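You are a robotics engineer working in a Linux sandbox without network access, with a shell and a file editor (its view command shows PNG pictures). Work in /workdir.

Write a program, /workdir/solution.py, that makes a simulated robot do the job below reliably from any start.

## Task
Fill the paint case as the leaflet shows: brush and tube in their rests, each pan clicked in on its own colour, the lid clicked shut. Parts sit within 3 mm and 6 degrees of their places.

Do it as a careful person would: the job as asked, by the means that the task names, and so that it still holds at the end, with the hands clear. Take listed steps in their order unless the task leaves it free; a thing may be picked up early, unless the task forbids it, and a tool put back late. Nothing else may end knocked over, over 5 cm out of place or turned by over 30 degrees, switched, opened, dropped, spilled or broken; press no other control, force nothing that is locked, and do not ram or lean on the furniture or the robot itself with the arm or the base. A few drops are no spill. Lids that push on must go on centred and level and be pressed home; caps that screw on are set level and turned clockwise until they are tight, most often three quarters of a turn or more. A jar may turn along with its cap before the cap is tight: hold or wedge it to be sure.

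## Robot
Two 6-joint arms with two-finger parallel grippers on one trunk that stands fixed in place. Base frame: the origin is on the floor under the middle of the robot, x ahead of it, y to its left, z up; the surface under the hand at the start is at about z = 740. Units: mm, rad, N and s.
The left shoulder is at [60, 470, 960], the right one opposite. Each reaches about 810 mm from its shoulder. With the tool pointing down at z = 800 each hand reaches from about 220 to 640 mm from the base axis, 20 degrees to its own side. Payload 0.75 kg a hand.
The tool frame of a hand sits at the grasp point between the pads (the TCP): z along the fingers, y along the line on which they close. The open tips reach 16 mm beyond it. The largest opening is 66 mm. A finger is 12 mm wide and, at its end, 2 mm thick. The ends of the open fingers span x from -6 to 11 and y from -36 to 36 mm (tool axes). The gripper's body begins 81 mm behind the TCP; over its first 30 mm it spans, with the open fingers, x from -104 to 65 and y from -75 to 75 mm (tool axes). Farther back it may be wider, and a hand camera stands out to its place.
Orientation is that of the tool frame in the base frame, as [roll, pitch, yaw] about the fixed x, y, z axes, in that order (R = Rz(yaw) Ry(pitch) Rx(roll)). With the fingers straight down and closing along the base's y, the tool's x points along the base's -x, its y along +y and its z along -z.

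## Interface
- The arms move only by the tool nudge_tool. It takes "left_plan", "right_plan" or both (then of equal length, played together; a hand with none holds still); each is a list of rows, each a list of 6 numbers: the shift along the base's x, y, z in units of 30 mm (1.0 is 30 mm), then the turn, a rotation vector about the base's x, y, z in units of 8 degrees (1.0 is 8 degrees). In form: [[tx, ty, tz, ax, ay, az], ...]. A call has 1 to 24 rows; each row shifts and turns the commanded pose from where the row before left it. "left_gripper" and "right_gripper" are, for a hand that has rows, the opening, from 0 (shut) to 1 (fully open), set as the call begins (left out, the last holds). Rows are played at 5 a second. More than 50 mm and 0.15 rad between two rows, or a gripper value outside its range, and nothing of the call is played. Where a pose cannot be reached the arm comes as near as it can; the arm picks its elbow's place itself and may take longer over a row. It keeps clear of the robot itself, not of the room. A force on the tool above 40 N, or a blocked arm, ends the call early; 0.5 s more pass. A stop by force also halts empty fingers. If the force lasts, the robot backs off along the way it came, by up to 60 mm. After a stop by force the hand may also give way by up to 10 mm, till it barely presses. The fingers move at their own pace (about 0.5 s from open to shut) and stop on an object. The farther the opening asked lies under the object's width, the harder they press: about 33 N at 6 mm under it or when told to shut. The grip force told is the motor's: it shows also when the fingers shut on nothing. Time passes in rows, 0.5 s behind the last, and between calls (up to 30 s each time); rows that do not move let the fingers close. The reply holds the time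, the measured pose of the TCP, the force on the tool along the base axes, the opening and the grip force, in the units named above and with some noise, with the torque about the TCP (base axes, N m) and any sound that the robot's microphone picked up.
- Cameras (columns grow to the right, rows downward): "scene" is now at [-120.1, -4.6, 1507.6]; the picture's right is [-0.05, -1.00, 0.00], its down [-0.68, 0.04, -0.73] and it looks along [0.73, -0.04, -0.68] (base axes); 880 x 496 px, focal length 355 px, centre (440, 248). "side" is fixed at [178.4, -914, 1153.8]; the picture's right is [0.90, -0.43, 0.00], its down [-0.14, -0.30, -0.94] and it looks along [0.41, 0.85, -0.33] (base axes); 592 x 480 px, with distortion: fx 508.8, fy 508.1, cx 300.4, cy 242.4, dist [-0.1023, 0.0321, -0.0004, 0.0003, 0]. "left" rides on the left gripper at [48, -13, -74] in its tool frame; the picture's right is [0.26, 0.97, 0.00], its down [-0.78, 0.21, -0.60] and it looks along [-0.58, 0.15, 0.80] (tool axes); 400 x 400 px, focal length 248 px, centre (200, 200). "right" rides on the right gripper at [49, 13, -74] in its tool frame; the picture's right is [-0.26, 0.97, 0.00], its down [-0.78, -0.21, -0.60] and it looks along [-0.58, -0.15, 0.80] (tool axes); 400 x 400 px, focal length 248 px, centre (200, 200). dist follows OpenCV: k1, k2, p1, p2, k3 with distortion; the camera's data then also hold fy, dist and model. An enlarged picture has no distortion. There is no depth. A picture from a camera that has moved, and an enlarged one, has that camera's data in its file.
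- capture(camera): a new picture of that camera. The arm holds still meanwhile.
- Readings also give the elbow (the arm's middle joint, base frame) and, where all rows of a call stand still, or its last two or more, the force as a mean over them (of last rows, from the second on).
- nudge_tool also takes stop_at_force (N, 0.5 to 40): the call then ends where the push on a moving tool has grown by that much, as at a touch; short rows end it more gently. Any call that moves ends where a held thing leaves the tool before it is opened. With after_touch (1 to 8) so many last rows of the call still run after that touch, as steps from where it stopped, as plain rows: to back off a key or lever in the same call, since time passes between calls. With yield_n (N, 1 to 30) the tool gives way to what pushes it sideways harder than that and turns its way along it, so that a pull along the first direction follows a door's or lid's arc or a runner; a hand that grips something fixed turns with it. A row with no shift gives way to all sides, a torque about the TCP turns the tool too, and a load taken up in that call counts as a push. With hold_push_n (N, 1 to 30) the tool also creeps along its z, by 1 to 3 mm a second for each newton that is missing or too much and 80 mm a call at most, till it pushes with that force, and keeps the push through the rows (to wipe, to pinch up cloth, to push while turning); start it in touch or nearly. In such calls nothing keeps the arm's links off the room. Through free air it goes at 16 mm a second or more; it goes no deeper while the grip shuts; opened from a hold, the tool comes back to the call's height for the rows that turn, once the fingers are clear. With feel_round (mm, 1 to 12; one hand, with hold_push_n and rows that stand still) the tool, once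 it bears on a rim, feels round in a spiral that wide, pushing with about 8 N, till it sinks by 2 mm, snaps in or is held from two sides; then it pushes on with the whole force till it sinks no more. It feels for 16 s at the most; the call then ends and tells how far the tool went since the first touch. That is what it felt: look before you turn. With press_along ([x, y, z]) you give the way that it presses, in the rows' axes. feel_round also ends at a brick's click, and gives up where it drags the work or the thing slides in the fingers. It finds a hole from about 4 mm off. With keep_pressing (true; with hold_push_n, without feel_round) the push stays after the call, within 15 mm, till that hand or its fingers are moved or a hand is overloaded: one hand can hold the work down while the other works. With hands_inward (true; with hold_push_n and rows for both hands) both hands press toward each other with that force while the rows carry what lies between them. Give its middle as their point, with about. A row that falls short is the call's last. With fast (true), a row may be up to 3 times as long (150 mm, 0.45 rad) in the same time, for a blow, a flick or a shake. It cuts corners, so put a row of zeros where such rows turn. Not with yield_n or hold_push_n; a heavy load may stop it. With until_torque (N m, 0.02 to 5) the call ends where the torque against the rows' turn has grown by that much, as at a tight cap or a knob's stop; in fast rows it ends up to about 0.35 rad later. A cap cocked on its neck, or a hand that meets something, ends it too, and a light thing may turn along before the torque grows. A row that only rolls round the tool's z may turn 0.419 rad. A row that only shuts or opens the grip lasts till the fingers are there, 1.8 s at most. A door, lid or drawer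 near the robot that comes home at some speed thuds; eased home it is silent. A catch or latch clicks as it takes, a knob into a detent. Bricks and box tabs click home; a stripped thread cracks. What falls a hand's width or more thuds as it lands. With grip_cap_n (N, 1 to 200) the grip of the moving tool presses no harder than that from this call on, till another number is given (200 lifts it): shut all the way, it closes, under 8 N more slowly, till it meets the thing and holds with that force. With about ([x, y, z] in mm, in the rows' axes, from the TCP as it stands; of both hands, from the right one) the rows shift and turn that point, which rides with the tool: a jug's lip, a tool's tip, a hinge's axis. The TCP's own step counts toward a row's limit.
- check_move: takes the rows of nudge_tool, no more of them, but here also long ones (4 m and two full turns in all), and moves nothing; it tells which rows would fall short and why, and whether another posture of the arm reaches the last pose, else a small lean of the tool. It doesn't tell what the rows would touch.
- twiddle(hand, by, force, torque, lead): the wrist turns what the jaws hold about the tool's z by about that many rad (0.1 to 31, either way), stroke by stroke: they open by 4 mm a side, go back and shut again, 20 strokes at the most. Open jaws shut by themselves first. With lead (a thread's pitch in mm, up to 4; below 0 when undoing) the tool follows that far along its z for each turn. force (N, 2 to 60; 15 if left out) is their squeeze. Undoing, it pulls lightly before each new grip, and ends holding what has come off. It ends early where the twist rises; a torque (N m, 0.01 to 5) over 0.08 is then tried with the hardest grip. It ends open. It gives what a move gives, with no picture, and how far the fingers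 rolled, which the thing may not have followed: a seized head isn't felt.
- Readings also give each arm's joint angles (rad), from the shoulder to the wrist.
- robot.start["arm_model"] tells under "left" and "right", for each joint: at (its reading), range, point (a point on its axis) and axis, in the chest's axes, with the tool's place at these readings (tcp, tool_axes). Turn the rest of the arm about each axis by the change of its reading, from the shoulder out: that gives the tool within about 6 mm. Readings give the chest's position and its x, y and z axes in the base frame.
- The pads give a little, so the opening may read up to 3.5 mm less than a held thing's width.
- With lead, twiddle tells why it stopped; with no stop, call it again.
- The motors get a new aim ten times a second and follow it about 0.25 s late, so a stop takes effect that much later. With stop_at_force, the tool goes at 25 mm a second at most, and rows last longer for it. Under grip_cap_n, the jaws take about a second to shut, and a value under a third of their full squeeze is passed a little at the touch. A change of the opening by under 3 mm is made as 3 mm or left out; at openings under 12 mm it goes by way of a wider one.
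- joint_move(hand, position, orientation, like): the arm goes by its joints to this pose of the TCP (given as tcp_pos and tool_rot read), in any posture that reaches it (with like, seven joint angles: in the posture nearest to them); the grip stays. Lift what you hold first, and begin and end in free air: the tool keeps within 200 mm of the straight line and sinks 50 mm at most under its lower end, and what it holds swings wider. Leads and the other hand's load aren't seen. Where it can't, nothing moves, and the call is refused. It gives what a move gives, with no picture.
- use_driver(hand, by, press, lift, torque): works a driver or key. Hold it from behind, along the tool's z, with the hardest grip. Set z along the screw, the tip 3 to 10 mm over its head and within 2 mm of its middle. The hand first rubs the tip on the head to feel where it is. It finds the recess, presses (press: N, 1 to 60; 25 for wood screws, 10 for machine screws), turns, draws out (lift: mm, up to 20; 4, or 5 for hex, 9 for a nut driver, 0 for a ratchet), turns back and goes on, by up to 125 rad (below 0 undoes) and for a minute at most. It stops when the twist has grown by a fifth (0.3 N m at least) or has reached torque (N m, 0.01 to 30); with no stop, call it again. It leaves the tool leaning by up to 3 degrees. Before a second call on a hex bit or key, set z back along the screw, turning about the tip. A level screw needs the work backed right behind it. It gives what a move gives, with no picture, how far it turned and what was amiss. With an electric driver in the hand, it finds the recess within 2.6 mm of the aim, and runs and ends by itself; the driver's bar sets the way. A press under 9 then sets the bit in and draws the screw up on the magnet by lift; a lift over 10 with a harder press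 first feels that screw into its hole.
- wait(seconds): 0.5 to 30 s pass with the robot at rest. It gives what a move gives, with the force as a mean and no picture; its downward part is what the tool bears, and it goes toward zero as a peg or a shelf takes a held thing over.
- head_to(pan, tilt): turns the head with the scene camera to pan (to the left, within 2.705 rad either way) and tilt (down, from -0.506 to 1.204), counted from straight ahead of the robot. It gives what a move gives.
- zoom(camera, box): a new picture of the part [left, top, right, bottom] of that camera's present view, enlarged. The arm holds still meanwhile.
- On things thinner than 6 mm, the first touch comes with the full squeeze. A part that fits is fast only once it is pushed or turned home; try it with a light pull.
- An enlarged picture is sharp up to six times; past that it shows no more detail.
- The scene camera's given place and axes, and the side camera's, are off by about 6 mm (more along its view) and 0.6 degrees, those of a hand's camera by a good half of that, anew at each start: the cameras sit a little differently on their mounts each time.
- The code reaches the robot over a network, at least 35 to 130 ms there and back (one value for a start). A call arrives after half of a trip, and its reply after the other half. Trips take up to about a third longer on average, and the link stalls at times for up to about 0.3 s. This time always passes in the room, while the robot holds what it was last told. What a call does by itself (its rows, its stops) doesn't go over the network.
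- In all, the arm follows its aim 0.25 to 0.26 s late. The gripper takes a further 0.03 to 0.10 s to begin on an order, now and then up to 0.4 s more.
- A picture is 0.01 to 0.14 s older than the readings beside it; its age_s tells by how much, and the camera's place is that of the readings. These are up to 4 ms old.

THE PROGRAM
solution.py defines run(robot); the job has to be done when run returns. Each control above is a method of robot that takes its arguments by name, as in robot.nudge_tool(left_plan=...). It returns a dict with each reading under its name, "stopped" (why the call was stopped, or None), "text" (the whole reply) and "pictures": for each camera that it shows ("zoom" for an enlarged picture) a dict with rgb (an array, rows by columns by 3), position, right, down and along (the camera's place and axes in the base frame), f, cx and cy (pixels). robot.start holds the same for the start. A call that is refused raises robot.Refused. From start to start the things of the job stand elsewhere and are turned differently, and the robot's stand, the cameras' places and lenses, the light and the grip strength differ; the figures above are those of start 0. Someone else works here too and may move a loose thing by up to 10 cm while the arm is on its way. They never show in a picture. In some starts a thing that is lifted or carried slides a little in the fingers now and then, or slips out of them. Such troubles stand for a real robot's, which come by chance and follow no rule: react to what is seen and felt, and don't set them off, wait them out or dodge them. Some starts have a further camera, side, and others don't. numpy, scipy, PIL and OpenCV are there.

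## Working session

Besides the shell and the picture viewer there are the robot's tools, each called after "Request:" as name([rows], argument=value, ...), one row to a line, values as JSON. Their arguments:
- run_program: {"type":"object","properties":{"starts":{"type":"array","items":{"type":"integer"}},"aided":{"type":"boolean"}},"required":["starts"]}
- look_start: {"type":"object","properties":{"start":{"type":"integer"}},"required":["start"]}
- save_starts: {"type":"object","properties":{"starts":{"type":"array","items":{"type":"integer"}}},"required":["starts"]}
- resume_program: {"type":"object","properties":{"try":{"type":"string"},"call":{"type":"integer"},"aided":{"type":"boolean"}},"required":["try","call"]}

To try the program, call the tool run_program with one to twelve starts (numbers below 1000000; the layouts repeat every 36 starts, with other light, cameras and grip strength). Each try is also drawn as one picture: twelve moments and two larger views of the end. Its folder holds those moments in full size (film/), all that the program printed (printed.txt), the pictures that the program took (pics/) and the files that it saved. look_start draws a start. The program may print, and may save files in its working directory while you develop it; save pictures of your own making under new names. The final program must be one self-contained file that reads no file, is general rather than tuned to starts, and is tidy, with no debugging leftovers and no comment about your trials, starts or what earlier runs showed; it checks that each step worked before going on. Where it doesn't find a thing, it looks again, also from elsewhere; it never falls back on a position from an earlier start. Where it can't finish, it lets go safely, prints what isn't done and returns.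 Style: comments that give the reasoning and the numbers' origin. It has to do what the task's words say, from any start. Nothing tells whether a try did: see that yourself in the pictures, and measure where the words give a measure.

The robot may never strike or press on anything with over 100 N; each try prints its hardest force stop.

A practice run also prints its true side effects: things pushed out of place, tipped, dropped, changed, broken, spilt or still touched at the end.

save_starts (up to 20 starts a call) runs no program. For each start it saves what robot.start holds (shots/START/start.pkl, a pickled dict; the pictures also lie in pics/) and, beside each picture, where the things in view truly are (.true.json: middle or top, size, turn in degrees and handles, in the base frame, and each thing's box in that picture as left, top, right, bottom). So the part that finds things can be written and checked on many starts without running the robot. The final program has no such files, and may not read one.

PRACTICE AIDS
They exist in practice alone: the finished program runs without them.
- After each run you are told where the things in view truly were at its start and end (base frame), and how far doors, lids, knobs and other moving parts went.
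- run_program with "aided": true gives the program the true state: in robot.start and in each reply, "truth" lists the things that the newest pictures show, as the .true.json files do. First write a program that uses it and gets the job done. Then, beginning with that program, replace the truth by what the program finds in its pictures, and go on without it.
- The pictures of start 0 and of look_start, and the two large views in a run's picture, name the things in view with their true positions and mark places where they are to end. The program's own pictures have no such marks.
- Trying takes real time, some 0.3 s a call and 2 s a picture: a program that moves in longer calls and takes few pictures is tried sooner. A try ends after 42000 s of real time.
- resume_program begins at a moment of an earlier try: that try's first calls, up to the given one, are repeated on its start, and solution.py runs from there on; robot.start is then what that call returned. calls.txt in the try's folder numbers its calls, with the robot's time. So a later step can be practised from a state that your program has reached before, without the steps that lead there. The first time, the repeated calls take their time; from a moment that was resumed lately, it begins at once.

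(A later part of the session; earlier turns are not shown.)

```bash
cd /workdir; ls; wc -l dev/*.py; cat dev/p1_arm.py
```

```text
dev
dev_v1
dev_v2
dev_v3
mont.py
pics
runs
shots
solution.py
start0
summ.py
    34 dev/a1.py
    35 dev/bench.py
  1341 dev/core.py
    83 dev/harness.py
    22 dev/heldstat.py
    29 dev/k2.py
    68 dev/kin.py
    13 dev/lowstat.py
   286 dev/p1_arm.py
   374 dev/p2_vision.py
    89 dev/p3_eye.py
   177 dev/p4_plan.py
   415 dev/p5_job.py
    59 dev/pnp.py
     7 dev/raw.py
    12 dev/soft.py
    29 dev/soft2.py
    20 dev/soft3.py
     3 dev/sol_job.py
    19 dev/t1.py
    19 dev/t10.py
    14 dev/t11.py
     6 dev/t12.py
    47 dev/t2.py
    12 dev/t20.py
    22 dev/t21.py
    14 dev/t22.py
    31 dev/t23.py
    15 dev/t24.py
    11 dev/t25.py
    19 dev/t26.py
    26 dev/t27.py
    43 dev/t28.py
    20 dev/t3.py
    19 dev/t30.py
    16 dev/t31.py
    19 dev/t32.py
    34 dev/t33.py
    15 dev/t34.py
    27 dev/t35.py
     8 dev/t36.py
    19 dev/t37.py
    29 dev/t38.py
    11 dev/t39.py
    12 dev/t4.py
    15 dev/t40.py
     7 dev/t41.py
    18 dev/t42.py
    16 dev/t5.py
    35 dev/t6.py
    23 dev/t7.py
    40 dev/t8.py
     7 dev/t9.py
    21 dev/u.py
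  3805 total
import re
from collections import namedtuple

import cv2
import numpy as np
from scipy.optimize import least_squares
from scipy.spatial.transform import Rotation


class Trouble(Exception):
    """A step did not go as planned; the job looks again and retries."""


# ---------------------------------------------------------------- geometry

def turn(vector):
    return cv2.Rodrigues(np.asarray(vector, float))[0]


def turn_vector(matrix):
    return Rotation.from_matrix(matrix).as_rotvec()


def about_x(a):
    return np.array([[1, 0, 0], [0, np.cos(a), -np.sin(a)], [0, np.sin(a), np.cos(a)]])


def about_y(a):
    return np.array([[np.cos(a), 0, np.sin(a)], [0, 1, 0], [-np.sin(a), 0, np.cos(a)]])


def about_z(a):
    return np.array([[np.cos(a), -np.sin(a), 0], [np.sin(a), np.cos(a), 0], [0, 0, 1]])


def frame(position=(0, 0, 0), axes=np.eye(3)):
    pose = np.eye(4)
    pose[:3, :3], pose[:3, 3] = axes, position
    return pose


def flat(x, y, z, yaw=0.0):
    return frame((x, y, z), about_z(yaw))


def offset(six):
    """The pose of a shift (first three numbers) and a rotation vector (last three)."""
    return frame(six[:3], turn(six[3:]))


def difference(pose, other):
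    """The six numbers for which pose @ offset(six) is other."""
    between = inverse(pose) @ other
    return np.r_[between[:3, 3], turn_vector(between[:3, :3])]


def inverse(pose):
    return frame(-pose[:3, 3] @ pose[:3, :3], pose[:3, :3].T)


def apply(pose, points):
    return points @ pose[:3, :3].T + pose[:3, 3]


def raised(pose, by):
    return frame((0, 0, by)) @ pose


def backed(hand, by):
    return hand @ frame((0, 0, -by))


def yaw_of(pose):
    return np.arctan2(pose[1, 0], pose[0, 0])


def wrap(angle):
    return (angle + np.pi) % (2 * np.pi) - np.pi


def leaning(azimuth, lean, spin=0.0):
    """Tool axes with the fingers leaning from straight down toward an azimuth."""
    return about_z(azimuth) @ about_y(np.pi - lean) @ about_z(spin)


norm, rad = np.linalg.norm, np.radians


# ---------------------------------------------------------------- the arms

# The middle of the fingers' ends in the tool frame. All hand poses below refer to this point.
TIP = frame((3.6, 0, 16.75))
FULL_OPENING = 66.0
# The fingertips travel at this height, well over the lid's handle at 781.
SAFE_HEIGHT = 830.0

# The soft joints, shoulder to wrist, measured with the hand 540 mm out: how far the command has
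# to lead a joint to carry the arm's weight (SAG) and to beat its friction (PLAY), in rad, and
# how stiff the joint is, in N mm per rad.
SAG = np.array([0, -21.3, -8.3, 0, -0.5, 0]) * 1e-3
PLAY = np.array([2, 15.2, 6.8, 1.7, 4.8, 1.9]) * 1e-3
STIFFNESS = np.array([200, 300, 230, 60, 80, 40]) * 1e3


class Arm:
    """One arm in closed form, with its soft joints made to arrive where they are sent.

    Joint angles are as read, with the waist and the two rolls counted the left arm's way.
    `errors` is what the true angles have on top; the calibration finds it.
    """

    def __init__(self, robot, side):
        self.robot, self.side = robot, side
        model = robot.start["arm_model"][side]
        points = np.array(model["point"])
        upper = points[3] - points[1]
        self.shoulder = points[1] + robot.start["chest position"]
        self.lengths = norm([upper, points[5] - points[3], model["tcp"] - points[5]], axis=1)
        self.crank = np.arctan2(np.cross((0, 0, 1), upper) @ model["axis"][1], upper[2]) - model["at"][1]
        self.limits = np.array(model["range"])[[0, 1, 3, 4, 5, 6]]
        # The elbow and the wrist are kept bent, away from where the arm would change its posture.
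        self.limits[2, 0], self.limits[4, 0] = self.crank + 0.2, 0.2
        self.errors = np.zeros(6)
        self.command, self.aim, self.parked = None, None, False
        # The piece that the hand works on, and its pose in the hand while it is gripped.
        self.piece, self.held = None, None
        self.take(robot.start)

    # -- kinematics

    def forward(self, q):
        waist = about_z(-q[0])
        forearm = waist @ about_y(q[1] + q[2])
        tool = forearm @ about_z(-q[3]) @ about_y(q[4]) @ about_z(-q[5])
        upper = waist @ about_y(q[1] + self.crank)
        return frame(self.shoulder + self.lengths @ [upper[:, 2], forearm[:, 2], tool[:, 2]], tool)

    def backward(self, tool):
        a, b, c = self.lengths
        wrist = tool[:3, 3] - c * tool[:3, 2] - self.shoulder
        d = norm(wrist)
        slope = np.arccos(wrist[2] / d)
        upper = slope - np.arccos(min(1, (a * a + d * d - b * b) / (2 * a * d)))
        forearm = slope + np.arccos(min(1, (b * b + d * d - a * a) / (2 * b * d)))
        waist = -np.arctan2(wrist[1], wrist[0])
        rest = (about_z(-waist) @ about_y(forearm)).T @ tool[:3, :3]
        return np.array([waist, upper - self.crank, forearm - upper + self.crank,
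                         -np.arctan2(rest[1, 2], rest[0, 2]), np.arccos(rest[2, 2]),
                         -np.arctan2(rest[2, 1], -rest[2, 0])])

    def hand_at(self, q):
        return self.forward(q + self.errors) @ TIP

    def joints_for(self, hand):
        return self.backward(hand @ inverse(TIP)) - self.errors

    def room(self, q):
        """How far (rad) a posture, or the worst of a path, is from the joints' limits."""
        return min((q - self.limits[:, 0]).min(), (self.limits[:, 1] - q).min())

    def levers(self, q):
        """The fingertips' shift for each joint's turn, mm per rad, one row a joint."""
        here = self.hand_at(q)[:3, 3]
        return np.array([self.hand_at(q + step)[:3, 3] - here for step in np.eye(6) * 1e-5]) * 1e5

    def bearing(self, point):
        return np.arctan2(point[1] - self.shoulder[1], point[0] - self.shoulder[0])

    # -- readings

    def take(self, reply):
        axes = Rotation.from_euler("xyz", reply[self.side + "_tool_rot"]).as_matrix()
        self.q = self.backward(frame(reply[self.side + "_tcp_pos"], axes))
        self.width = reply[self.side + "_width"]
        # A catch snaps as it takes, and pops as it lets go again.
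        for sound in re.findall("snap|click|pop", " ".join(re.findall("heard:.*", reply["text"]))):
            if self.piece is not None and self.piece.clicks:
                self.piece.seated = sound != "pop"

    @property
    def hand(self):
        return self.hand_at(self.q)

    def holds(self):
        """Whether the piece is between the fingers. The pads give, so they read up to 3.5 mm under its width."""
        return self.held is not None and abs(self.width - self.piece.width + 1.5) < 3

    # -- moving

    def lead(self, q, heading=0):
        """The joint command that holds the arm at q, or drives it there with the joints' heading."""
        load = np.ones(6)
        load[1] = norm(self.forward(q)[:2, 3] - self.shoulder[:2]) / 540
        return q + SAG * load + heading * PLAY * (0.25 + 0.75 * load)

    def send(self, commands, **options):
        """Play joint commands as rows. Rows are relative, so the commanded pose is kept count of."""
        rows = []
        for q in np.clip(np.unwrap([self.aim, *commands], axis=0)[1:], *self.limits.T):
            goal = self.forward(q)
            shift = goal[:3, 3] - self.command[:3, 3]
            swing = turn_vector(goal[:3, :3] @ self.command[:3, :3].T)
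            parts = int(max(norm(shift) / 48, norm(swing) / 0.14)) + 1
            rows += [(np.r_[shift / 30, swing / rad(8)] / parts).round(7).tolist()] * parts
            self.command, self.aim = goal, q
        self.parked = False
        for first in range(0, len(rows), 24):
            reply = self.robot.nudge_tool(**{self.side + "_plan": rows[first:first + 24]}, **options)
            self.take(reply)
            if reply["stopped"] or "out of reach" in reply["text"]:
                self.command, self.aim = self.forward(self.q), self.q
                raise Trouble(f"the {self.side} arm stopped: {reply['stopped'] or 'out of reach'}")

    def follow(self, path, opening=None):
        """Drive the joints along a path and leave them in the middle of their play, where they don't creep."""
        commands, heading, last = [], np.zeros(6), self.q
        for q in path:
            heading = np.where(abs(q - last) > 1e-5, np.sign(q - last), heading)
            commands.append(self.lead(q, heading))
            last = q
        options = {} if opening is None else {self.side + "_gripper": opening / FULL_OPENING}
        self.send(commands + [commands[-1], self.lead(last)], **options)

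    def line(self, start, goal, long_way=False):
        """Joint angles along a straight line on which a level load stays level."""
        change = goal[:3, :3] @ start[:3, :3].T
        yaw = np.arctan2(change[1, 0] - change[0, 1], change[0, 0] + change[1, 1])
        swing = turn_vector(about_z(-yaw) @ change)
        yaw -= long_way * np.copysign(2 * np.pi, yaw)
        shift = goal[:3, 3] - start[:3, 3]
        count = int(max(norm(shift) / 20, (abs(yaw) + norm(swing)) / 0.08)) + 4
        hands = [frame(start[:3, 3] + t * shift, about_z(t * yaw) @ turn(t * swing) @ start[:3, :3])
                 for t in eased(count)]
        return np.unwrap([self.joints_for(hand) for hand in hands], axis=0)[1:]

    def go(self, *hands, opening=None):
        """Straight lines through the given hand poses."""
        self.follow(np.vstack([self.line(*ends) for ends in zip((self.hand,) + hands, hands)]), opening)

    def settle(self, hand, within):
        """Correct what a move has left over, and return the shift that remains."""
        for _ in range(3):
            if norm(self.hand[:3, 3] - hand[:3, 3]) > within:
                self.follow([self.joints_for(hand)])
        return self.hand[:3, 3] - hand[:3, 3]

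    def swing(self, hand, opening=None):
        """Take the empty hand to a pose by the joints, up and over everything on the table."""
        stops = [raised(pose, max(0, SAFE_HEIGHT - pose[2, 3])) for pose in (self.hand, hand)] + [hand]
        path = [self.q]
        for stop in stops:
            change = self.joints_for(stop) - path[-1]
            count = max(norm(stop[:3, 3] - self.hand_at(path[-1])[:3, 3]) / 26, abs(change).max() / 0.1)
            if count > 0.01:
                path += list(path[-1] + eased(int(count) + 3)[1:, None] * change)
        self.follow(path, opening)

    def grip(self, opening, force=200):
        """Move the fingers alone."""
        self.send([self.aim] * 3, **{self.side + "_gripper": opening / FULL_OPENING}, grip_cap_n=force)

    def press(self, hand, force):
        """Press straight down at a hand pose: the command leads each joint by its torque over its stiffness."""
        q = self.joints_for(hand)
        give = self.levers(q) @ (0, 0, -force) / STIFFNESS
        self.send([self.lead(q, np.tanh(give / 0.01)) + give] * 2)

    def jump(self, q):
        """An absolute move in free air, after which the commanded pose is known for sure."""
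        tool, side = self.forward(q), np.sign(self.shoulder[1])
        self.take(self.robot.joint_move(hand=self.side, position=tool[:3, 3].tolist(),
                                        orientation=Rotation.from_matrix(tool[:3, :3]).as_euler("xyz").tolist(),
                                        like=np.insert(q * (side, 1, 1, side, 1, side), 2, 0).tolist()))
        self.command, self.aim = tool, q

    def park(self):
        """Out of the scene camera's view and of the other arm's way."""
        if not self.parked:
            if self.command is not None:
                self.swing(raised(self.hand, max(0, 900 - self.hand[2, 3])))
            self.jump(self.backward(frame((250, 450 * np.sign(self.shoulder[1]), 1020), leaning(0, 0))))
            self.parked = True


def eased(count):
    return (1 - np.cos(np.arange(count + 1) / count * np.pi)) / 2
```

```bash
cd /workdir; cat dev/p2_vision.py
```

```text
# ---------------------------------------------------------------- the things

TABLE = 740.0

# Colours as shares of the table's colour in the same picture, which cancels light and camera.
COLOURS = {
    "yellow": (1.31, 1.10, 0.25), "orange": (1.31, 0.66, 0.28), "red": (1.12, 0.32, 0.30),
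    "pink": (1.29, 0.56, 0.96), "purple": (0.62, 0.38, 0.87), "blue": (0.31, 0.45, 0.98),
    "teal": (0.27, 0.80, 0.83), "green": (0.34, 0.79, 0.42), "brown": (0.65, 0.43, 0.32),
    "black": (0.28, 0.27, 0.28), "grey": (0.72, 0.69, 0.72), "white": (1.30, 1.24, 1.22),
    "tray": (0.84, 0.94, 1.05), "navy": (0.28, 0.44, 0.75), "band": (0.24, 0.39, 0.40),
    "bristle": (1.28, 1.10, 0.87),
}
# Seen through the lid, a colour is a third greyer. A quarter passes both with the lid and without.
COLOURS.update({"veiled " + name: 0.75 * np.array(colour) + 0.25 for name, colour in COLOURS.items()})

# The case's frame lies in the middle of its floor, x along the rows. The leaflet's view from above:
ROWS = {36: ("yellow", "orange", "red", "pink", "purple", "blue"),
        -36: ("teal", "green", "brown", "black", "grey", "white")}
WELLS = {colour: (38 * (i - 2.5), y) for y, row in ROWS.items() for i, colour in enumerate(row)}
CASE_FLOOR, TRAY_FLOOR = TABLE + 6, TABLE + 4
FILLED = -1


def drum(radius, *heights):
    a = np.arange(48) * np.pi / 24
    return np.vstack([np.c_[radius * np.cos(a), radius * np.sin(a), np.full(48, z)] for z in heights])


def rod(*sections):
    """A body of revolution along x, from (x, radius) pairs."""
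    return np.vstack([drum(radius, x) for x, radius in sections])[:, [2, 0, 1]]


def box(xs, ys, zs):
    return np.array([(x, y, z) for x in xs for y in ys for z in zs], float)


def finger(opening, side, lengths):
    """A finger's four corners at these distances from its end, in the hand's frame."""
    end = box((-4.8, 4.8), (0, 2), (0,))
    slopes = np.array([(-0.354, 0.097, -1), (-0.354, 0.403, -1), (0.212, 0.097, -1), (0.212, 0.403, -1)])
    return (np.vstack([end + length * slopes for length in lengths]) + (0, opening / 2, 0)) * (1, side, 1)


class Thing:
    """Something on the table, with its last known pose.

    parts are what the cameras go by: convex bodies as (corner points, colour's name). solids are what the
    hand must miss: (corner points, wall thickness or FILLED). level is the height of the thing's
    frame where it lies at first.
    """

    def __init__(self, name, parts, level=0.0, solids=(), pose=None):
        self.name, self.parts, self.level, self.solids, self.pose = name, parts, level, solids, pose

    def probes(self):
        """Points that must show a part's colour (weight above 0), and points round it that must not."""
        points, colours, weights = [], [], []
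        a = np.arange(12) * np.pi / 6
        around = np.c_[np.cos(a), np.sin(a), 0 * a]
        around /= abs(around).max(1, keepdims=True)
        for corners, colour in self.parts:
            middle, half = (corners.max(0) + corners.min(0)) / 2, np.ptp(corners, axis=0) / 2
            spokes = corners[np.linspace(0, len(corners), 8, endpoint=False).astype(int)] - middle
            points += [middle + spokes * np.maximum(0.8, 1 - 3 / (half + 1e-9)), middle + 0.3 * spokes[::2],
                       middle + around * (half + half[2] + 3)]
            colours += [COLOURS[colour]] * 24
            weights += [1] * 12 + [-1] * 12
        return np.vstack(points), np.array(colours), np.array(weights) * 2 / len(weights)


PAN_TOP, DOT = drum(14, 7), drum(10, -7)
PAN_BODY = np.vstack([drum(14.75, -6.7, 6), PAN_TOP])
TUBE = [(rod((-33, 6.85), (-12, 6.85)), "white"), (rod((-12, 6.85), (7.7, 6.85)), "band"),
        (rod((7.7, 6.85), (20.5, 6.85), (23, 5.8)), "white"), (rod((23, 6), (33, 6)), "black")]
BRUSH = [(rod((-42, 4.8), (0, 5), (30, 4.8), (55, 4.1), (73, 3.2), (76, 1)), "green"),
         (rod((-76, 2), (-66, 4.5), (-59, 4.5)), "bristle")]
# The lid is clear, all but its handle. That one's sides look pale at a glancing angle; then its
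# rounded top gives the outline.
HANDLE_TOP = np.vstack([box((-x, x), (-y, y), (z,)) for x, y, z in
                        ((31.2, 4.6, 34.8), (29, 6.8, 34.8), (30.6, 6.2, 35.5), (29.8, 5.4, 36.9))])
HANDLE = [(HANDLE_TOP, "navy"), (np.vstack([HANDLE_TOP, HANDLE_TOP[:12] - (0, 0, 12.3)]), "navy")]


# The plates across the middle of the case, as x: (half length, height): two rests for the brush,
# a divider, two rests for the tube.
PLATES = {-73: (8.5, 7.5), -4.5: (8.5, 7.5), 44.5: (9, 9.5), 70: (10.5, 9.5), 96: (10.5, 9.5)}
FOOTPRINT = box((-128, 128), (-67, 67), (0,))
CASE_SOLIDS = ([(FOOTPRINT, FILLED), (box((-123, 123), (-62, 62), (5,)), 2)]
               + [(drum(16.4, 4.5) + (x, y, 0), 2) for x, y in WELLS.values()]
               + [(box((x - 1, x + 1), (-half, half), (top,)), FILLED) for x, (half, top) in PLATES.items()])
TRAY_SOLIDS = [(box((-144, 144), (-140, 140), (0,)), FILLED), (box((-141, 141), (-137, 137), (10,)), 5)]
TRAY_RESTS = [(box((95, 115), (y - 3, y + 3), (10,)), FILLED) for y in (82, 13, -71.5, -97.5)]


class Case(Thing):
    def __init__(self, pieces):
        self.name, self.level, self.solids, self.pose = "case", CASE_FLOOR, CASE_SOLIDS, None
        self.pans = [piece for piece in pieces if piece.name in WELLS]

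    @property
    def parts(self):
        """The dots, or the pans that cover them. White on the white floor has no edge to go by."""
        veil = "veiled " if all(pan.seated for pan in self.pans) else ""
        return [(apply(pan.seat, PAN_TOP if pan.seated else DOT), veil + pan.name)
                for pan in self.pans if pan.name != "white"]

    def covers(self, points):
        return (abs(apply(inverse(self.pose), points)[..., :2]) < FOOTPRINT[-1, :2]).all(-1)


class Piece(Thing):
    """A thing that goes into the case.

    seat is its place in the case's frame, size is (length, the width that the fingers close on,
    the height of its frame over its underside), grasps are hand poses in its own frame, and turns
    are the rotations that leave it looking the same.
    """

    def __init__(self, name, parts, level, seat, size, grasps, turns, solids=()):
        super().__init__(name, parts, level, solids)
        self.seat, self.grasps = frame(seat), grasps
        self.body = np.vstack([corners for corners, _ in parts])
        self.length, self.width, self.depth = size
        self.turns = [frame(axes=axes) for axes in turns]
        self.clicks, self.long = name not in ("tube", "brush"), name not in WELLS
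        # Whether it is home, and how many looks in a row have not found it where it was thought to be.
        self.seated, self.missed = False, 0


def pinch(point, lean, depth, azimuth=0.0):
    """The hand with its pads on a point, closing level, and the lowest corner of its fingers
    (they end 9.6 mm wide) so much deeper."""
    return frame(point, leaning(azimuth, lean)) @ frame((0, 0, (depth - 4.8 * abs(np.sin(lean))) / np.cos(lean)))


LEANS = rad([-10, 0, 8, 15, 20, 25, 30, 35, 40])


def pan(colour):
    # The fingers reach 6.5 mm under the top, which leaves them 3 mm over the well's ring.
    grasps = [pinch((0, 0, 7), lean, 6.5) for lean in LEANS]
    return Piece(colour, [(PAN_TOP, colour), (PAN_BODY, colour)], TRAY_FLOOR + 7, (*WELLS[colour], 7),
                 (30, 30, 7), grasps, [about_z(a) for a in rad(np.arange(0, 360, 10))])


def stick(name, parts, level, x, size):
    # Well past the axis, or the round body would be squeezed out downward. Where the middle lies on
    # a rest, the fingers go beside that.
    grasps = [pinch((along, 0, 0), lean, 5, end) for along in (0, -12, 12) for lean in LEANS for end in (0, np.pi)]
    return Piece(name, parts, level, (x, 0, 9), size, grasps, [about_x(a) for a in rad(np.arange(-40, 41, 5))])


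def all_pieces():
    """In the leaflet's order. Within one of its steps the order is free, and keeps each arm at work longer."""
    order = "red yellow orange blue purple pink green teal brown grey white black"
    lid = Piece("lid", HANDLE, TRAY_FLOOR, (0, 0, 0), (256, 13, 0),
                [pinch((0, 0, 31), lean, 4.5) for lean in LEANS[:6]],
                [about_z(0), about_z(np.pi)], [(FOOTPRINT + (0, 0, 22), FILLED)])
    return ([stick("tube", TUBE, TRAY_FLOOR + 8.5, 83.3, (66, 14, 7)),
             stick("brush", BRUSH, TRAY_FLOOR + 10, -39, (152, 10, 5))]
            + [pan(colour) for colour in order.split()] + [lid])


# ---------------------------------------------------------------- seeing

class View:
    """A picture and the pose of its camera (axes: right, down, along)."""

    def __init__(self, rgb, f, centre, pose):
        self.rgb, self.f, self.centre, self.pose = rgb.astype(np.float32), f, np.array(centre), pose
        self.white = np.median(self.rgb[:len(rgb) // 3], axis=(0, 1))

    def project(self, points):
        local = apply(inverse(self.pose), points)
        return self.centre + self.f * local[..., :2] / np.maximum(local[..., 2:], 1)

    def on_level(self, pixels, z):
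        rays = np.c_[(pixels - self.centre) / self.f, np.ones(len(pixels))] @ self.pose[:3, :3].T
        return self.pose[:3, 3] + rays * ((z - self.pose[2, 3]) / np.minimum(rays[:, 2], -1e-3))[:, None]

    def at(self, pixels):
        """The colours at these pixels (rows by columns by 2), NaN where nothing is to be seen."""
        return cv2.remap(self.rgb, (pixels - 0.5).astype(np.float32), None, cv2.INTER_LINEAR,
                         borderValue=(np.nan,) * 3)

    def hide(self, points):
        """Blank out what a convex body covers."""
        hull = cv2.convexHull(self.project(points).astype(np.int32))
        cv2.fillConvexPoly(self.rgb, hull, (np.nan,) * 3)

    def likeness(self, seen, colour, shade=0.0):
        """From 0 to 1. Light changes brightness a lot and hue little, least of all that of greys.

        With shade, a strong colour may also be much darker, as it is under the gripper.
        """
        wanted = np.log(np.minimum(colour, 255 / self.white) + 0.08).astype(np.float32)
        ratio = np.log(seen / self.white + 0.08) - wanted
        brightness = ratio.mean(-1)
        hue = (ratio ** 2).sum(-1) - 3 * brightness ** 2
        strength = wanted.std(-1)
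        brightness /= 0.3 + shade * strength * (brightness < 0)
        return np.exp(-0.5 * (hue / (0.06 + 0.28 * strength) ** 2 + brightness ** 2))

    def scores(self, thing, poses):
        """How well the thing's colours fit at each pose; what is out of sight counts as a poor fit."""
        points, colours, weights = thing.probes()
        placed = (poses[:, :3, :3] @ points.T + poses[:, :3, 3:]).transpose(0, 2, 1)
        alike = self.likeness(self.at(self.project(placed)), colours)
        return np.where(np.isnan(alike), np.where(weights > 0, 0.3, 0.1), alike) @ weights

    def anneal(self, thing, poses, scatter):
        """Scatter the best poses in the thing's own plane (x, y, yaw), ever more finely, and return the winner."""
        random = np.random.default_rng(0)
        for scale in 1, 0.5, 0.25, 0.12:
            best = poses[np.argsort(-self.scores(thing, poses))[:12]]
            x, y, a = (random.normal(size=(480, 3)) * scale * scatter).T
            poses = np.vstack([best, np.resize(best, (480, 4, 4)) @ flats(x, y, 0, a)])
        scores = self.scores(thing, poses)
        return poses[scores.argmax()], scores.max()

    def search(self, thing, allowed):
        """The thing's best level pose among the allowed places on the table, and its score."""
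        random = np.random.default_rng(0)
        pixels = np.mgrid[:self.rgb.shape[1]:3, :self.rgb.shape[0]:3].reshape(2, -1).T
        pixels = pixels[allowed(self.on_level(pixels, thing.level))]
        if not len(pixels):
            return flat(0, 0, thing.level), 0
        poses = []
        for corners, colour in thing.parts:
            # Each part is tried where its colour shows, with the thing turned any way about it.
            odds = np.nan_to_num(self.likeness(self.rgb[pixels[:, 1], pixels[:, 0]], COLOURS[colour])) ** 2
            odds = odds.astype(float) + 1e-9
            chosen = random.choice(pixels, 8000 // len(thing.parts), p=odds / odds.sum())
            x, y, _ = self.on_level(chosen + 0.5, thing.level + corners[:, 2].mean()).T
            poses.append(flats(x, y, thing.level, random.uniform(-np.pi, np.pi, len(x)))
                         @ flat(*-corners[:, :2].mean(0), 0))
        return self.anneal(thing, np.vstack(poses), (5, 5, 0.08))

    def trays(self):
        """The two trays: large patches that are bluer than the table (blue over red is 1.25 times its)."""
        spots = np.stack(np.mgrid[200:800:2, -700:700:2, TABLE + 12:TABLE + 13], -1)[:, :, 0]
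        colours = np.nan_to_num(self.at(self.project(spots))) / self.white
        blue = (colours[..., 2] > 1.12 * colours[..., 0]).astype(np.uint8)
        patches = cv2.findContours(cv2.morphologyEx(blue, cv2.MORPH_OPEN, np.ones((5, 5))),
                                   cv2.RETR_EXTERNAL, cv2.CHAIN_APPROX_NONE)[0]
        trays = []
        for patch in sorted(patches, key=cv2.contourArea)[-2:]:
            (x, y), _, angle = cv2.minAreaRect(spots[patch[:, 0, 1], patch[:, 0, 0], :2].astype(np.float32))
            # The near wall's outside shows too, and draws the middle 4 mm toward the robot.
            pose = flat(x + 4, y, TRAY_FLOOR, wrap(4 * rad(angle)) / 4)
            trays.append(Thing("tray", [], solids=TRAY_SOLIDS + TRAY_RESTS * int(y > 0), pose=pose))
        return trays

    def outline(self, thing, pose):
        """Points along each part's outline, with their normals in the picture and the part's colour."""
        points, normals, colours = [], [], []
        for corners, colour in thing.parts:
            pixels = self.project(apply(pose, corners)).astype(np.float32)
            order = cv2.convexHull(pixels, returnPoints=False)[:, 0]
            order = np.r_[order, order[0]]
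            sides = np.diff(pixels[order], axis=0)
            run = np.r_[0, np.cumsum(norm(sides, axis=1))]
            marks = np.linspace(0, run[-1], int(np.clip(run[-1] / 4, 16, 160)), endpoint=False)
            side = sides[np.searchsorted(run, marks, "right") - 1]
            points.append(np.column_stack([np.interp(marks, run, axis) for axis in corners[order].T]))
            normals.append(side[:, ::-1] * (1, -1) / norm(side, axis=1, keepdims=True))
            colours += [COLOURS[colour]] * len(marks)
        return np.vstack(points), np.vstack(normals), np.array(colours)

    def edges(self, pixels, normals, colours, reach, on_white):
        """The edges along each normal: where they lie, and their merit (0 to 1, NaN if out of sight).

        An edge is a peak of change in linear light. It has merit if it stands out from the grain
        (about 4 % of the light) and has the part's colour on its inner side.
        """
        steps = np.arange(-int(2 * reach) - 4, int(2 * reach) + 5) / 2
        profiles = self.at(pixels[:, None] + steps[:, None] * normals[:, None])
        light = (profiles / 255) ** 2.2
        rise = light[:, 4:-2] + light[:, 5:-1] - light[:, 2:-4] - light[:, 1:-5]
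        steep = norm(rise, axis=2)
        before, top, after = steep[:, :-2], steep[:, 1:-1], steep[:, 2:]
        contrast = top / (light[:, 4:-4].sum(2) + 0.1)
        merit = contrast ** 2 / (contrast ** 2 + 0.12 ** 2) * ((top >= before) & (top > after))
        merit *= self.likeness(profiles[:, :-8], colours[:, None], shade=1.5) ** 0.4
        if on_white:
            # The shaded floor looks grey too, but only a grey dot is darker than what lies round it.
            merit *= (rise[:, 1:-1].sum(2) > 0) | (colours.std(1, keepdims=True) > 0.04)
        between = (after - before) / np.maximum(2 * top - before - after, 1e-6) / 4
        return steps[4:-4] + np.clip(np.nan_to_num(between), -0.25, 0.25), merit

    def fit(self, thing, pose, doubt, expected=None, reach=5):
        """Fit the outline, starting at a pose that is less than reach (mm) off.

        doubt says how far each of the six numbers may be from the expected pose. Each point is
        drawn to all the edges near it, and what counts as near shrinks step by step.
        """
        expected = pose if expected is None else expected
        change, prior = difference(expected, pose), 1 / np.square(doubt)
        start = np.clip(0.5 * reach * self.f / norm(pose[:3, 3] - self.pose[:3, 3]), 1, 12)
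        for width in np.geomspace(start, 0.6, 5):
            points, normals, colours = self.outline(thing, expected @ offset(change))

            def across(six):
                return (self.project(apply(expected @ offset(six), points)) * normals).sum(1)

            where, merit = self.edges(self.project(apply(expected @ offset(change), points)),
                                      normals, colours, 2.5 * width + 1, isinstance(thing, Case))
            shown = ~np.isnan(merit[:, merit.shape[1] // 2])
            slopes = np.array([across(change + 1e-4 * step) - across(change) for step in np.eye(6)]).T * 1e4
            moved = np.zeros(6)
            for _ in range(4):
                gaps = where - (slopes @ moved)[:, None]
                pulls = np.nan_to_num(merit) * np.exp(-0.5 * (gaps / width) ** 2)
                support = pulls.sum(1)
                pulls /= support[:, None] + 0.15
                # Neighbouring points err alike, so each counts as if it were a pixel off.
                covariance = np.linalg.inv(slopes.T * pulls.sum(1) @ slopes + np.diag(prior))
                moved += covariance @ (slopes.T @ (pulls * gaps).sum(1) - prior * (change + moved))
            change = change + moved
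        good = (support > 0.2).sum()
        return Sighting(expected @ offset(change), covariance, shown.sum(), good, good / max(shown.sum(), 1))

    def spot(self, thing, allowed, doubt):
        """The pose of a thing that may be anywhere among the allowed places, or None."""
        pose, score = self.search(thing, allowed)
        seen = self.fit(thing, pose, doubt)
        return seen.pose if score > 0.3 and seen.share > 0.45 else None

    def locate(self, thing, expected, doubt):
        """Find a thing near where it is expected.

        The outline is fitted from there, from where the colours fit best, and from a few places round
        that. The fit with the most points on edges wins, less one for each squared doubt that it is off.
        """
        pose, _ = self.anneal(thing, expected[None], np.take(doubt, (0, 1, 5)))
        steps = [step for step in np.diag(np.minimum(doubt, (3, 3, 0, 0.2, 0.2, 0))) if step.max() > 0.1]
        starts = [expected, pose] + [pose @ offset(sign * step) for step in steps for sign in (1, -1)]
        return max((self.fit(thing, start, doubt, expected) for start in starts),
                   key=lambda seen: seen.count - norm(difference(expected, seen.pose) / doubt) ** 2)


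# A fitted pose, its covariance, how many outline points are in the picture, and the number and share of
# those that lie on an edge.
Sighting = namedtuple("Sighting", "pose covariance shown count share")


def flats(x, y, z, yaw):
    poses = np.tile(np.eye(4), (len(x), 1, 1))
    poses[:, 0, 3], poses[:, 1, 3], poses[:, 2, 3] = x, y, z
    poses[:, 0, 0] = poses[:, 1, 1] = np.cos(yaw)
    poses[:, 0, 1], poses[:, 1, 0] = -np.sin(yaw), np.sin(yaw)
    return poses


def camera_pose(picture):
    axes = np.column_stack([picture["right"], picture["down"], picture["along"]])
    return frame(picture["position"], Rotation.from_matrix(axes).as_matrix())


def mosaic(pictures):
    """Enlarged pictures of one camera, left to right, as one view."""
    first, last = pictures[0], pictures[-1]
    height, width = first["rgb"].shape[:2]
    canvas = np.zeros((height, int(first["cx"] + width - last["cx"]) - 4, 3), np.uint8)
    for picture in pictures:
        scale = first["f"] / picture["f"]
        shift = [first[c] - 0.5 - scale * (picture[c] - 0.5) for c in ("cx", "cy")]
        cv2.warpAffine(picture["rgb"], np.c_[scale * np.eye(2), shift], canvas.shape[1::-1], canvas,
                       borderMode=cv2.BORDER_TRANSPARENT)
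    return View(canvas, first["f"], (first["cx"], first["cy"]), camera_pose(first))
```

```bash
cd /workdir; cat dev/p3_eye.py dev/p4_plan.py
```

```text
# ---------------------------------------------------------------- the hand cameras

class Eye:
    """The camera on one hand. Its pose comes from the corrected joints and the measured mount."""

    def __init__(self, arm):
        self.arm = arm
        self.told = inverse(arm.forward(arm.q)) @ camera_pose(arm.robot.start["pictures"][arm.side])
        self.mount = inverse(TIP) @ self.told
        self.fingers = None

    def view(self, picture, scene):
        """A picture as a view, in the colours of the scene camera's view of the same table."""
        self.arm.q = self.arm.backward(camera_pose(picture) @ inverse(self.told))
        view = View(picture["rgb"], picture["f"], (picture["cx"], picture["cy"]), self.arm.hand @ self.mount)
        pixels = np.mgrid[4:400:8, 4:110:8].reshape(2, -1).T
        spots = view.on_level(pixels, TABLE)[None]
        ratios = (view.at(pixels[None]) * scene.white / (scene.at(scene.project(spots)) + 1))[0]
        ratios = ratios[~np.isnan(ratios[:, 0]) & on_table(spots[0])]
        if len(ratios) > 50:
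            view.white = np.median(ratios, axis=0)
        return view

    def look(self, scene):
        """A new view without the fingers, which hide much of it and are as dark as the black pan."""
        view = self.view(self.arm.robot.capture(camera=self.arm.side)["pictures"][self.arm.side], scene)
        for side in 1, -1:
            view.hide(apply(self.arm.hand, finger(self.arm.width - 1, side, (-0.5, 75))))
        return view

    def find_fingers(self):
        """The camera sits some millimetres off its told place: the open fingers' outline says how.

        The fingers are dark and stand still, so the brighter of two pictures shows them best.
        """
        if self.arm.width < FULL_OPENING - 1:
            self.arm.grip(FULL_OPENING)
        first, second = (reply["pictures"][self.arm.side]
                         for reply in (self.arm.robot.start, self.arm.robot.capture(camera=self.arm.side)))
        self.mount = inverse(TIP) @ self.told
        view = View(np.maximum(first["rgb"], second["rgb"]), first["f"], (first["cx"], first["cy"]), self.mount)
        view.rgb = np.repeat(view.rgb.max(2, keepdims=True), 3, axis=2)
        view.white = np.full(3, 200.0)
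        fingers = Thing("fingers", [(finger(FULL_OPENING, side, (0, 25)), "black") for side in (1, -1)])
        # First the shift that has the most light just outside the outline and the least just inside it.
        points, normals, _ = view.outline(fingers, np.eye(4))
        shifts = box(*[range(-12, 13)] * 3)
        pixels = view.project(points + shifts[:, None])
        contrast = np.nansum(view.at(pixels + 2 * normals) - view.at(pixels - 2 * normals), axis=(1, 2))
        best = view.fit(fingers, frame(shifts[contrast.argmax()]), (3, 3, 5, 0.005, 0.005, 0.005), np.eye(4), 2)
        self.fingers = best._replace(pose=inverse(self.mount) @ best.pose)
        self.mount = inverse(self.fingers.pose)


def on_table(points):
    """The part of the table between the robot's plate and the leaflet, where the job's things can be."""
    return (points[..., 0] > 220) & (points[..., 0] < 725) & (abs(points[..., 1]) < 600)


def weighed(covariance, miss):
    return np.linalg.solve(np.linalg.cholesky(covariance), miss)


def calibrate(eyes, sightings, places):
    """Find the joints' errors and the cameras' mounts from sightings of the case.

    A sighting is (eye, joint angles, index of the case's place, the case as the camera saw it).
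    places are (x, y, yaw) by the scene camera. Returns the places as fitted, and the worst miss.
    """
    # What the readings' steps of 1.5 mrad and the arm's flexing add to a sighting's own doubt.
    floor = np.diag(np.square([0.4, 0.4, 0.4, 0.002, 0.002, 0.002]))
    first = 12 * len(eyes)

    def misses(x):
        rows = [((x[first:].reshape(-1, 3) - places) / (12, 12, 0.02)).ravel()]
        for eye, (errors, slip) in zip(eyes, x[:first].reshape(-1, 2, 6)):
            eye.arm.errors, eye.mount = errors, inverse(eye.fingers.pose @ offset(slip))
            rows += [errors / (0.02, 0.02, 0.02, 0.05, 0.03, 0.04), weighed(eye.fingers.covariance, slip)]
        for eye, q, index, seen in sightings:
            x_, y_, yaw = x[first:].reshape(-1, 3)[index]
            expected = inverse(eye.arm.hand_at(q) @ eye.mount) @ flat(x_, y_, CASE_FLOOR, yaw)
            rows.append(weighed(seen.covariance + floor, difference(seen.pose, expected)))
        return np.concatenate(rows)

    x = least_squares(misses, np.r_[np.zeros(first), np.ravel(places)], x_scale="jac").x
    worst = abs(misses(x)[-6 * len(sightings):]).max()
    return [flat(x_, y_, CASE_FLOOR, yaw) for x_, y_, yaw in x[first:].reshape(-1, 3)], worst


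# ---------------------------------------------------------------- planning

class Ground:
    """The height of everything on the table, on a grid of 1 mm."""

    CORNER, SIZE = np.array([100, -700]), np.array([750, 1400])
    RADII = (1, 2, 3, 4, 6)

    def __init__(self, things, taken=None):
        """`taken` is the thing to be gripped, whose own parts are no obstacle."""
        # The robot's plate with a margin, and the space that the leaflet leans into.
        solids = [(box((100, 195), (-700, 700), (850,)), FILLED), (box((775, 850), (-230, 230), (1000,)), FILLED)]
        for thing in things:
            parts = [] if thing is taken else [(corners, FILLED) for corners, _ in thing.parts]
            if thing.pose is not None:
                solids += [(apply(thing.pose, corners), wall) for corners, wall in [*thing.solids, *parts]]
        self.heights = np.full(self.SIZE, TABLE, np.float32)
        for corners, wall in sorted(solids, key=lambda solid: solid[0][:, 2].max()):
            hull = cv2.convexHull(np.column_stack(self.cells(corners)[::-1]))
            cv2.drawContours(self.heights, [hull], 0, corners[:, 2].max(), wall)
        self.grown = [cv2.dilate(self.heights, cv2.getStructuringElement(cv2.MORPH_ELLIPSE, (2 * r + 1,) * 2))
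                      for r in self.RADII]
        self.free = cv2.distanceTransform((self.heights == TABLE).astype(np.uint8), cv2.DIST_L2, 5)

    def cells(self, points):
        cells = np.clip(np.rint(points[..., :2] - self.CORNER), 0, self.SIZE - 1).astype(np.int32)
        return cells[..., 0], cells[..., 1]

    def clearance(self, points):
        """About how far the nearest of these points is from anything, downward or sideways."""
        cells, z = self.cells(points), points[:, 2]
        beside = [max(r, (z - grown[cells]).min()) for r, grown in zip(self.RADII, self.grown)]
        return min((z - self.heights[cells]).min(), *beside)

    def highest(self, start, goal, width):
        """The top of the things in a lane between two poses. None of them stands over 50 mm high."""
        lane = np.zeros(self.SIZE, np.uint8)
        cv2.line(lane, *(np.ravel(self.cells(pose[:3, 3]))[::-1].tolist() for pose in (start, goal)), 1, width)
        return self.heights[(lane > 0) & (self.heights < TABLE + 100)].max()


def hand_points(*openings):
    """Points on the fingers, on the camera's front, on the gripper's body and on the wrist."""
    fingers = np.vstack([finger(opening, side, (0, 2, 4, 7, 10, 14, 19, 25, 35, 50, 70))
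                         for opening in openings for side in (1, -1)])
    return np.vstack([fingers, (fingers + fingers[np.arange(len(fingers)) ^ 2]) / 2,
                      box((61,), (-25, 0, 25), (-80,)), box(np.linspace(-107, 61, 9), np.linspace(-75, 75, 9), (-98,)),
                      box((-45, 45), (-45, 45), (-150, -217))])


def strain(arm, hand, ground, points, spare=0.02):
    """How awkward a hand pose is: 0 is upright and free, infinite is out of reach or in collision.

    spare is the room (rad) that the joints need beyond the pose.
    """
    q = arm.joints_for(hand)
    room = arm.room(q) - spare
    if not room > 0:
        return np.inf
    gap = ground.clearance(apply(hand, points))
    if gap < 0.3:
        return np.inf
    lean = np.arccos(np.clip(-hand[2, 2], -1, 1))
    return ((max(0, 0.1 - room) / 0.06) ** 2 + max(0, 4 - gap) ** 2 + (lean / 0.4) ** 2
            + 0.5 * q[3] ** 2 + 0.15 * q[5] ** 2)


# Pressing with 30 N takes a command 0.06 rad beyond the shoulder's pose.
PRESS_ROOM = 0.07
# How much wider than a thing the fingers open to let it go.
LOOSE = 7
# Ways for the fingers to come down round a thing, as (strain, how much wider they are, how far to
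# one side, how far their sloping backs may brush past something). Beside a rim, one finger has to
# slip down 1 mm from the thing.
ENTRIES = [(0, 11, 0, 0)] + [(8 + 4 * brush, 7, side, brush) for brush in (0, 2, 5) for side in (2.5, -2.5)]

# Taking a piece with a grasp (a hand pose in its frame), at a hand pose and an opening, to a target.
Move = namedtuple("Move", "strain arm grasp hand opening target")


def ranked(arm, piece, pose, grasp, ground, opening, spare):
    """The ways to hold a piece at a pose with a grasp, best first, as (strain, hand pose)."""
    points = hand_points(opening, piece.width)
    hands = [pose @ same @ grasp for same in piece.turns]
    ways = [(strain(arm, hand, ground, points, spare) + (grasp[0, 3] / 8) ** 2, hand) for hand in hands]
    return sorted((way for way in ways if way[0] < np.inf), key=lambda way: way[0])


def plan_transfer(arm, piece, start, target, ground):
    """The best move with a grasp that serves both where the piece lies and at the target."""
    best = Move(np.inf, arm, None, None, None, target)
    puts = [(put, grasp) for grasp in piece.grasps
            for put, _ in ranked(arm, piece, target, grasp, ground, piece.width + LOOSE, PRESS_ROOM)[:1]]
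    for extra, wider, side, brush in ENTRIES:
        for put, grasp in puts:
            if extra + put < best.strain:
                for take, hand in ranked(arm, piece, start, grasp @ frame((0, side, 0)), ground,
                                         piece.width + wider - 2 * brush, 0.02)[:1]:
                    if extra + put + take < best.strain:
                        best = Move(extra + put + take, arm, grasp, hand, piece.width + wider, target)
    return best


def stopovers(arm, piece, ground):
    """Poses of the piece at the freest place on the bare table in front of an arm."""
    spots = box(range(290, 400, 10), np.sign(arm.shoulder[1]) * np.arange(150, 400, 10), (TABLE + piece.depth,))
    free = np.minimum(ground.free[ground.cells(spots)], piece.length / 2 + 35)
    return [flat(*spots[free.argmax()], yaw) for yaw in rad(np.arange(0, 360, 30)) if free.max() > piece.length / 2]


def plan_move(arms, piece, seat, ground):
    """The best move to the seat. Where no grasp suits both ends, the piece is laid down on the way."""
    moves = [plan_transfer(arm, piece, piece.pose, seat, ground) for arm in arms]
    if min(move.strain for move in moves) > 20:
        arm = nearest(arms, piece.pose)
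        for stop in stopovers(arm, piece, ground):
            move = plan_transfer(arm, piece, piece.pose, stop, ground)
            if move.grasp is not None:
                onward = plan_transfer(arm, piece, stop, seat, ground)
                moves.append(move._replace(strain=move.strain + onward.strain + 5))
    move = min(moves, key=lambda move: move.strain)
    if move.strain == np.inf:
        raise Trouble(f"there is no way to take the {piece.name}")
    return move


def nearest(arms, pose):
    return min(arms, key=lambda arm: norm(arm.shoulder - pose[:3, 3]))


def awkwardness(places, loads):
    """How badly each of these poses of the case suits the loads, which are (arm, piece).

    Upright fingers reach 600 mm from the shoulder; pans may go in leaning, the others hardly.
    Nearer than x = 300 the leaning wrist comes close to the robot's plate.
    """
    total = np.zeros(len(places))
    for arm, piece in loads:
        spots = (places @ piece.seat)[:, :2, 3]
        beyond = norm(spots - arm.shoulder[:2], axis=1) - 600
        total += np.maximum(0, beyond / 40 if piece.name in WELLS else (beyond + 45) / 25) ** 2
        total += np.maximum(0, (300 - spots[:, 0]) / 15) ** 2
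    return total


def plan_slide(arms, case, trays, pieces):
    """Where to drag the case next: (arm, grip in the case's frame, goal), or None if it stands well."""
    loose = [piece for piece in pieces if piece.pose is not None and not piece.seated]
    loads = [(nearest(arms, piece.pose), piece) for piece in loose]
    x, y, a = np.mgrid[280:600:12, -150:151:12, -90:91:10].reshape(3, -1)
    here = np.r_[case.pose[:2, 3], yaw_of(case.pose)]
    steps = np.c_[x, y, here[2] + rad(a)] - here
    effort = norm(steps * (1, 1, 100), axis=1) / 300
    gains = awkwardness(case.pose[None], loads) - effort - awkwardness(flats(x, y, 0, here[2] + rad(a)), loads)
    # The edge of the case keeps 14 mm from everything, or what it has now.
    corners = FOOTPRINT[[0, 1, 3, 2, 0]]
    edge = np.vstack([np.linspace(p, q, 20) for p, q in zip(corners, corners[1:])])
    floor, ground = Ground(trays + loose), Ground(trays + pieces + [case])
    needed = np.clip(floor.free[floor.cells(apply(case.pose, edge))].min() - 1, 1, 14)
    points = hand_points(14)
    grips = [(arm, pinch((plate, 0, 6), lean, 4, side), abs(plate) / 50 + (plate != 44.5))
             for arm in arms for plate in PLATES for lean in LEANS for side in (np.pi / 2, -np.pi / 2)]
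    grips = [(strain(arm, case.pose @ grip, ground, points) + extra, arm, grip) for arm, grip, extra in grips]
    grips = sorted((grip for grip in grips if grip[0] < np.inf), key=lambda grip: grip[0])[:12]
    for index in np.argsort(-gains)[:(gains > 1.5).sum()]:
        x, y, yaw = (here + np.linspace(0, 1, 25)[:, None] * steps[index]).T
        way = flats(x, y, case.pose[2, 3], yaw)
        if floor.free[floor.cells((way[:, :3, :3] @ edge.T + way[:, :3, 3:]).transpose(0, 2, 1))].min() < needed:
            continue
        for _, arm, grip in grips:
            if all(strain(arm, pose @ grip, floor, points) < 12 for pose in way[::-4]):
                path = np.array([arm.joints_for(pose @ grip) for pose in way])
                if abs(np.diff(path, axis=0)).max() < 0.5:
                    return arm, grip, way[-1]
    return None
```

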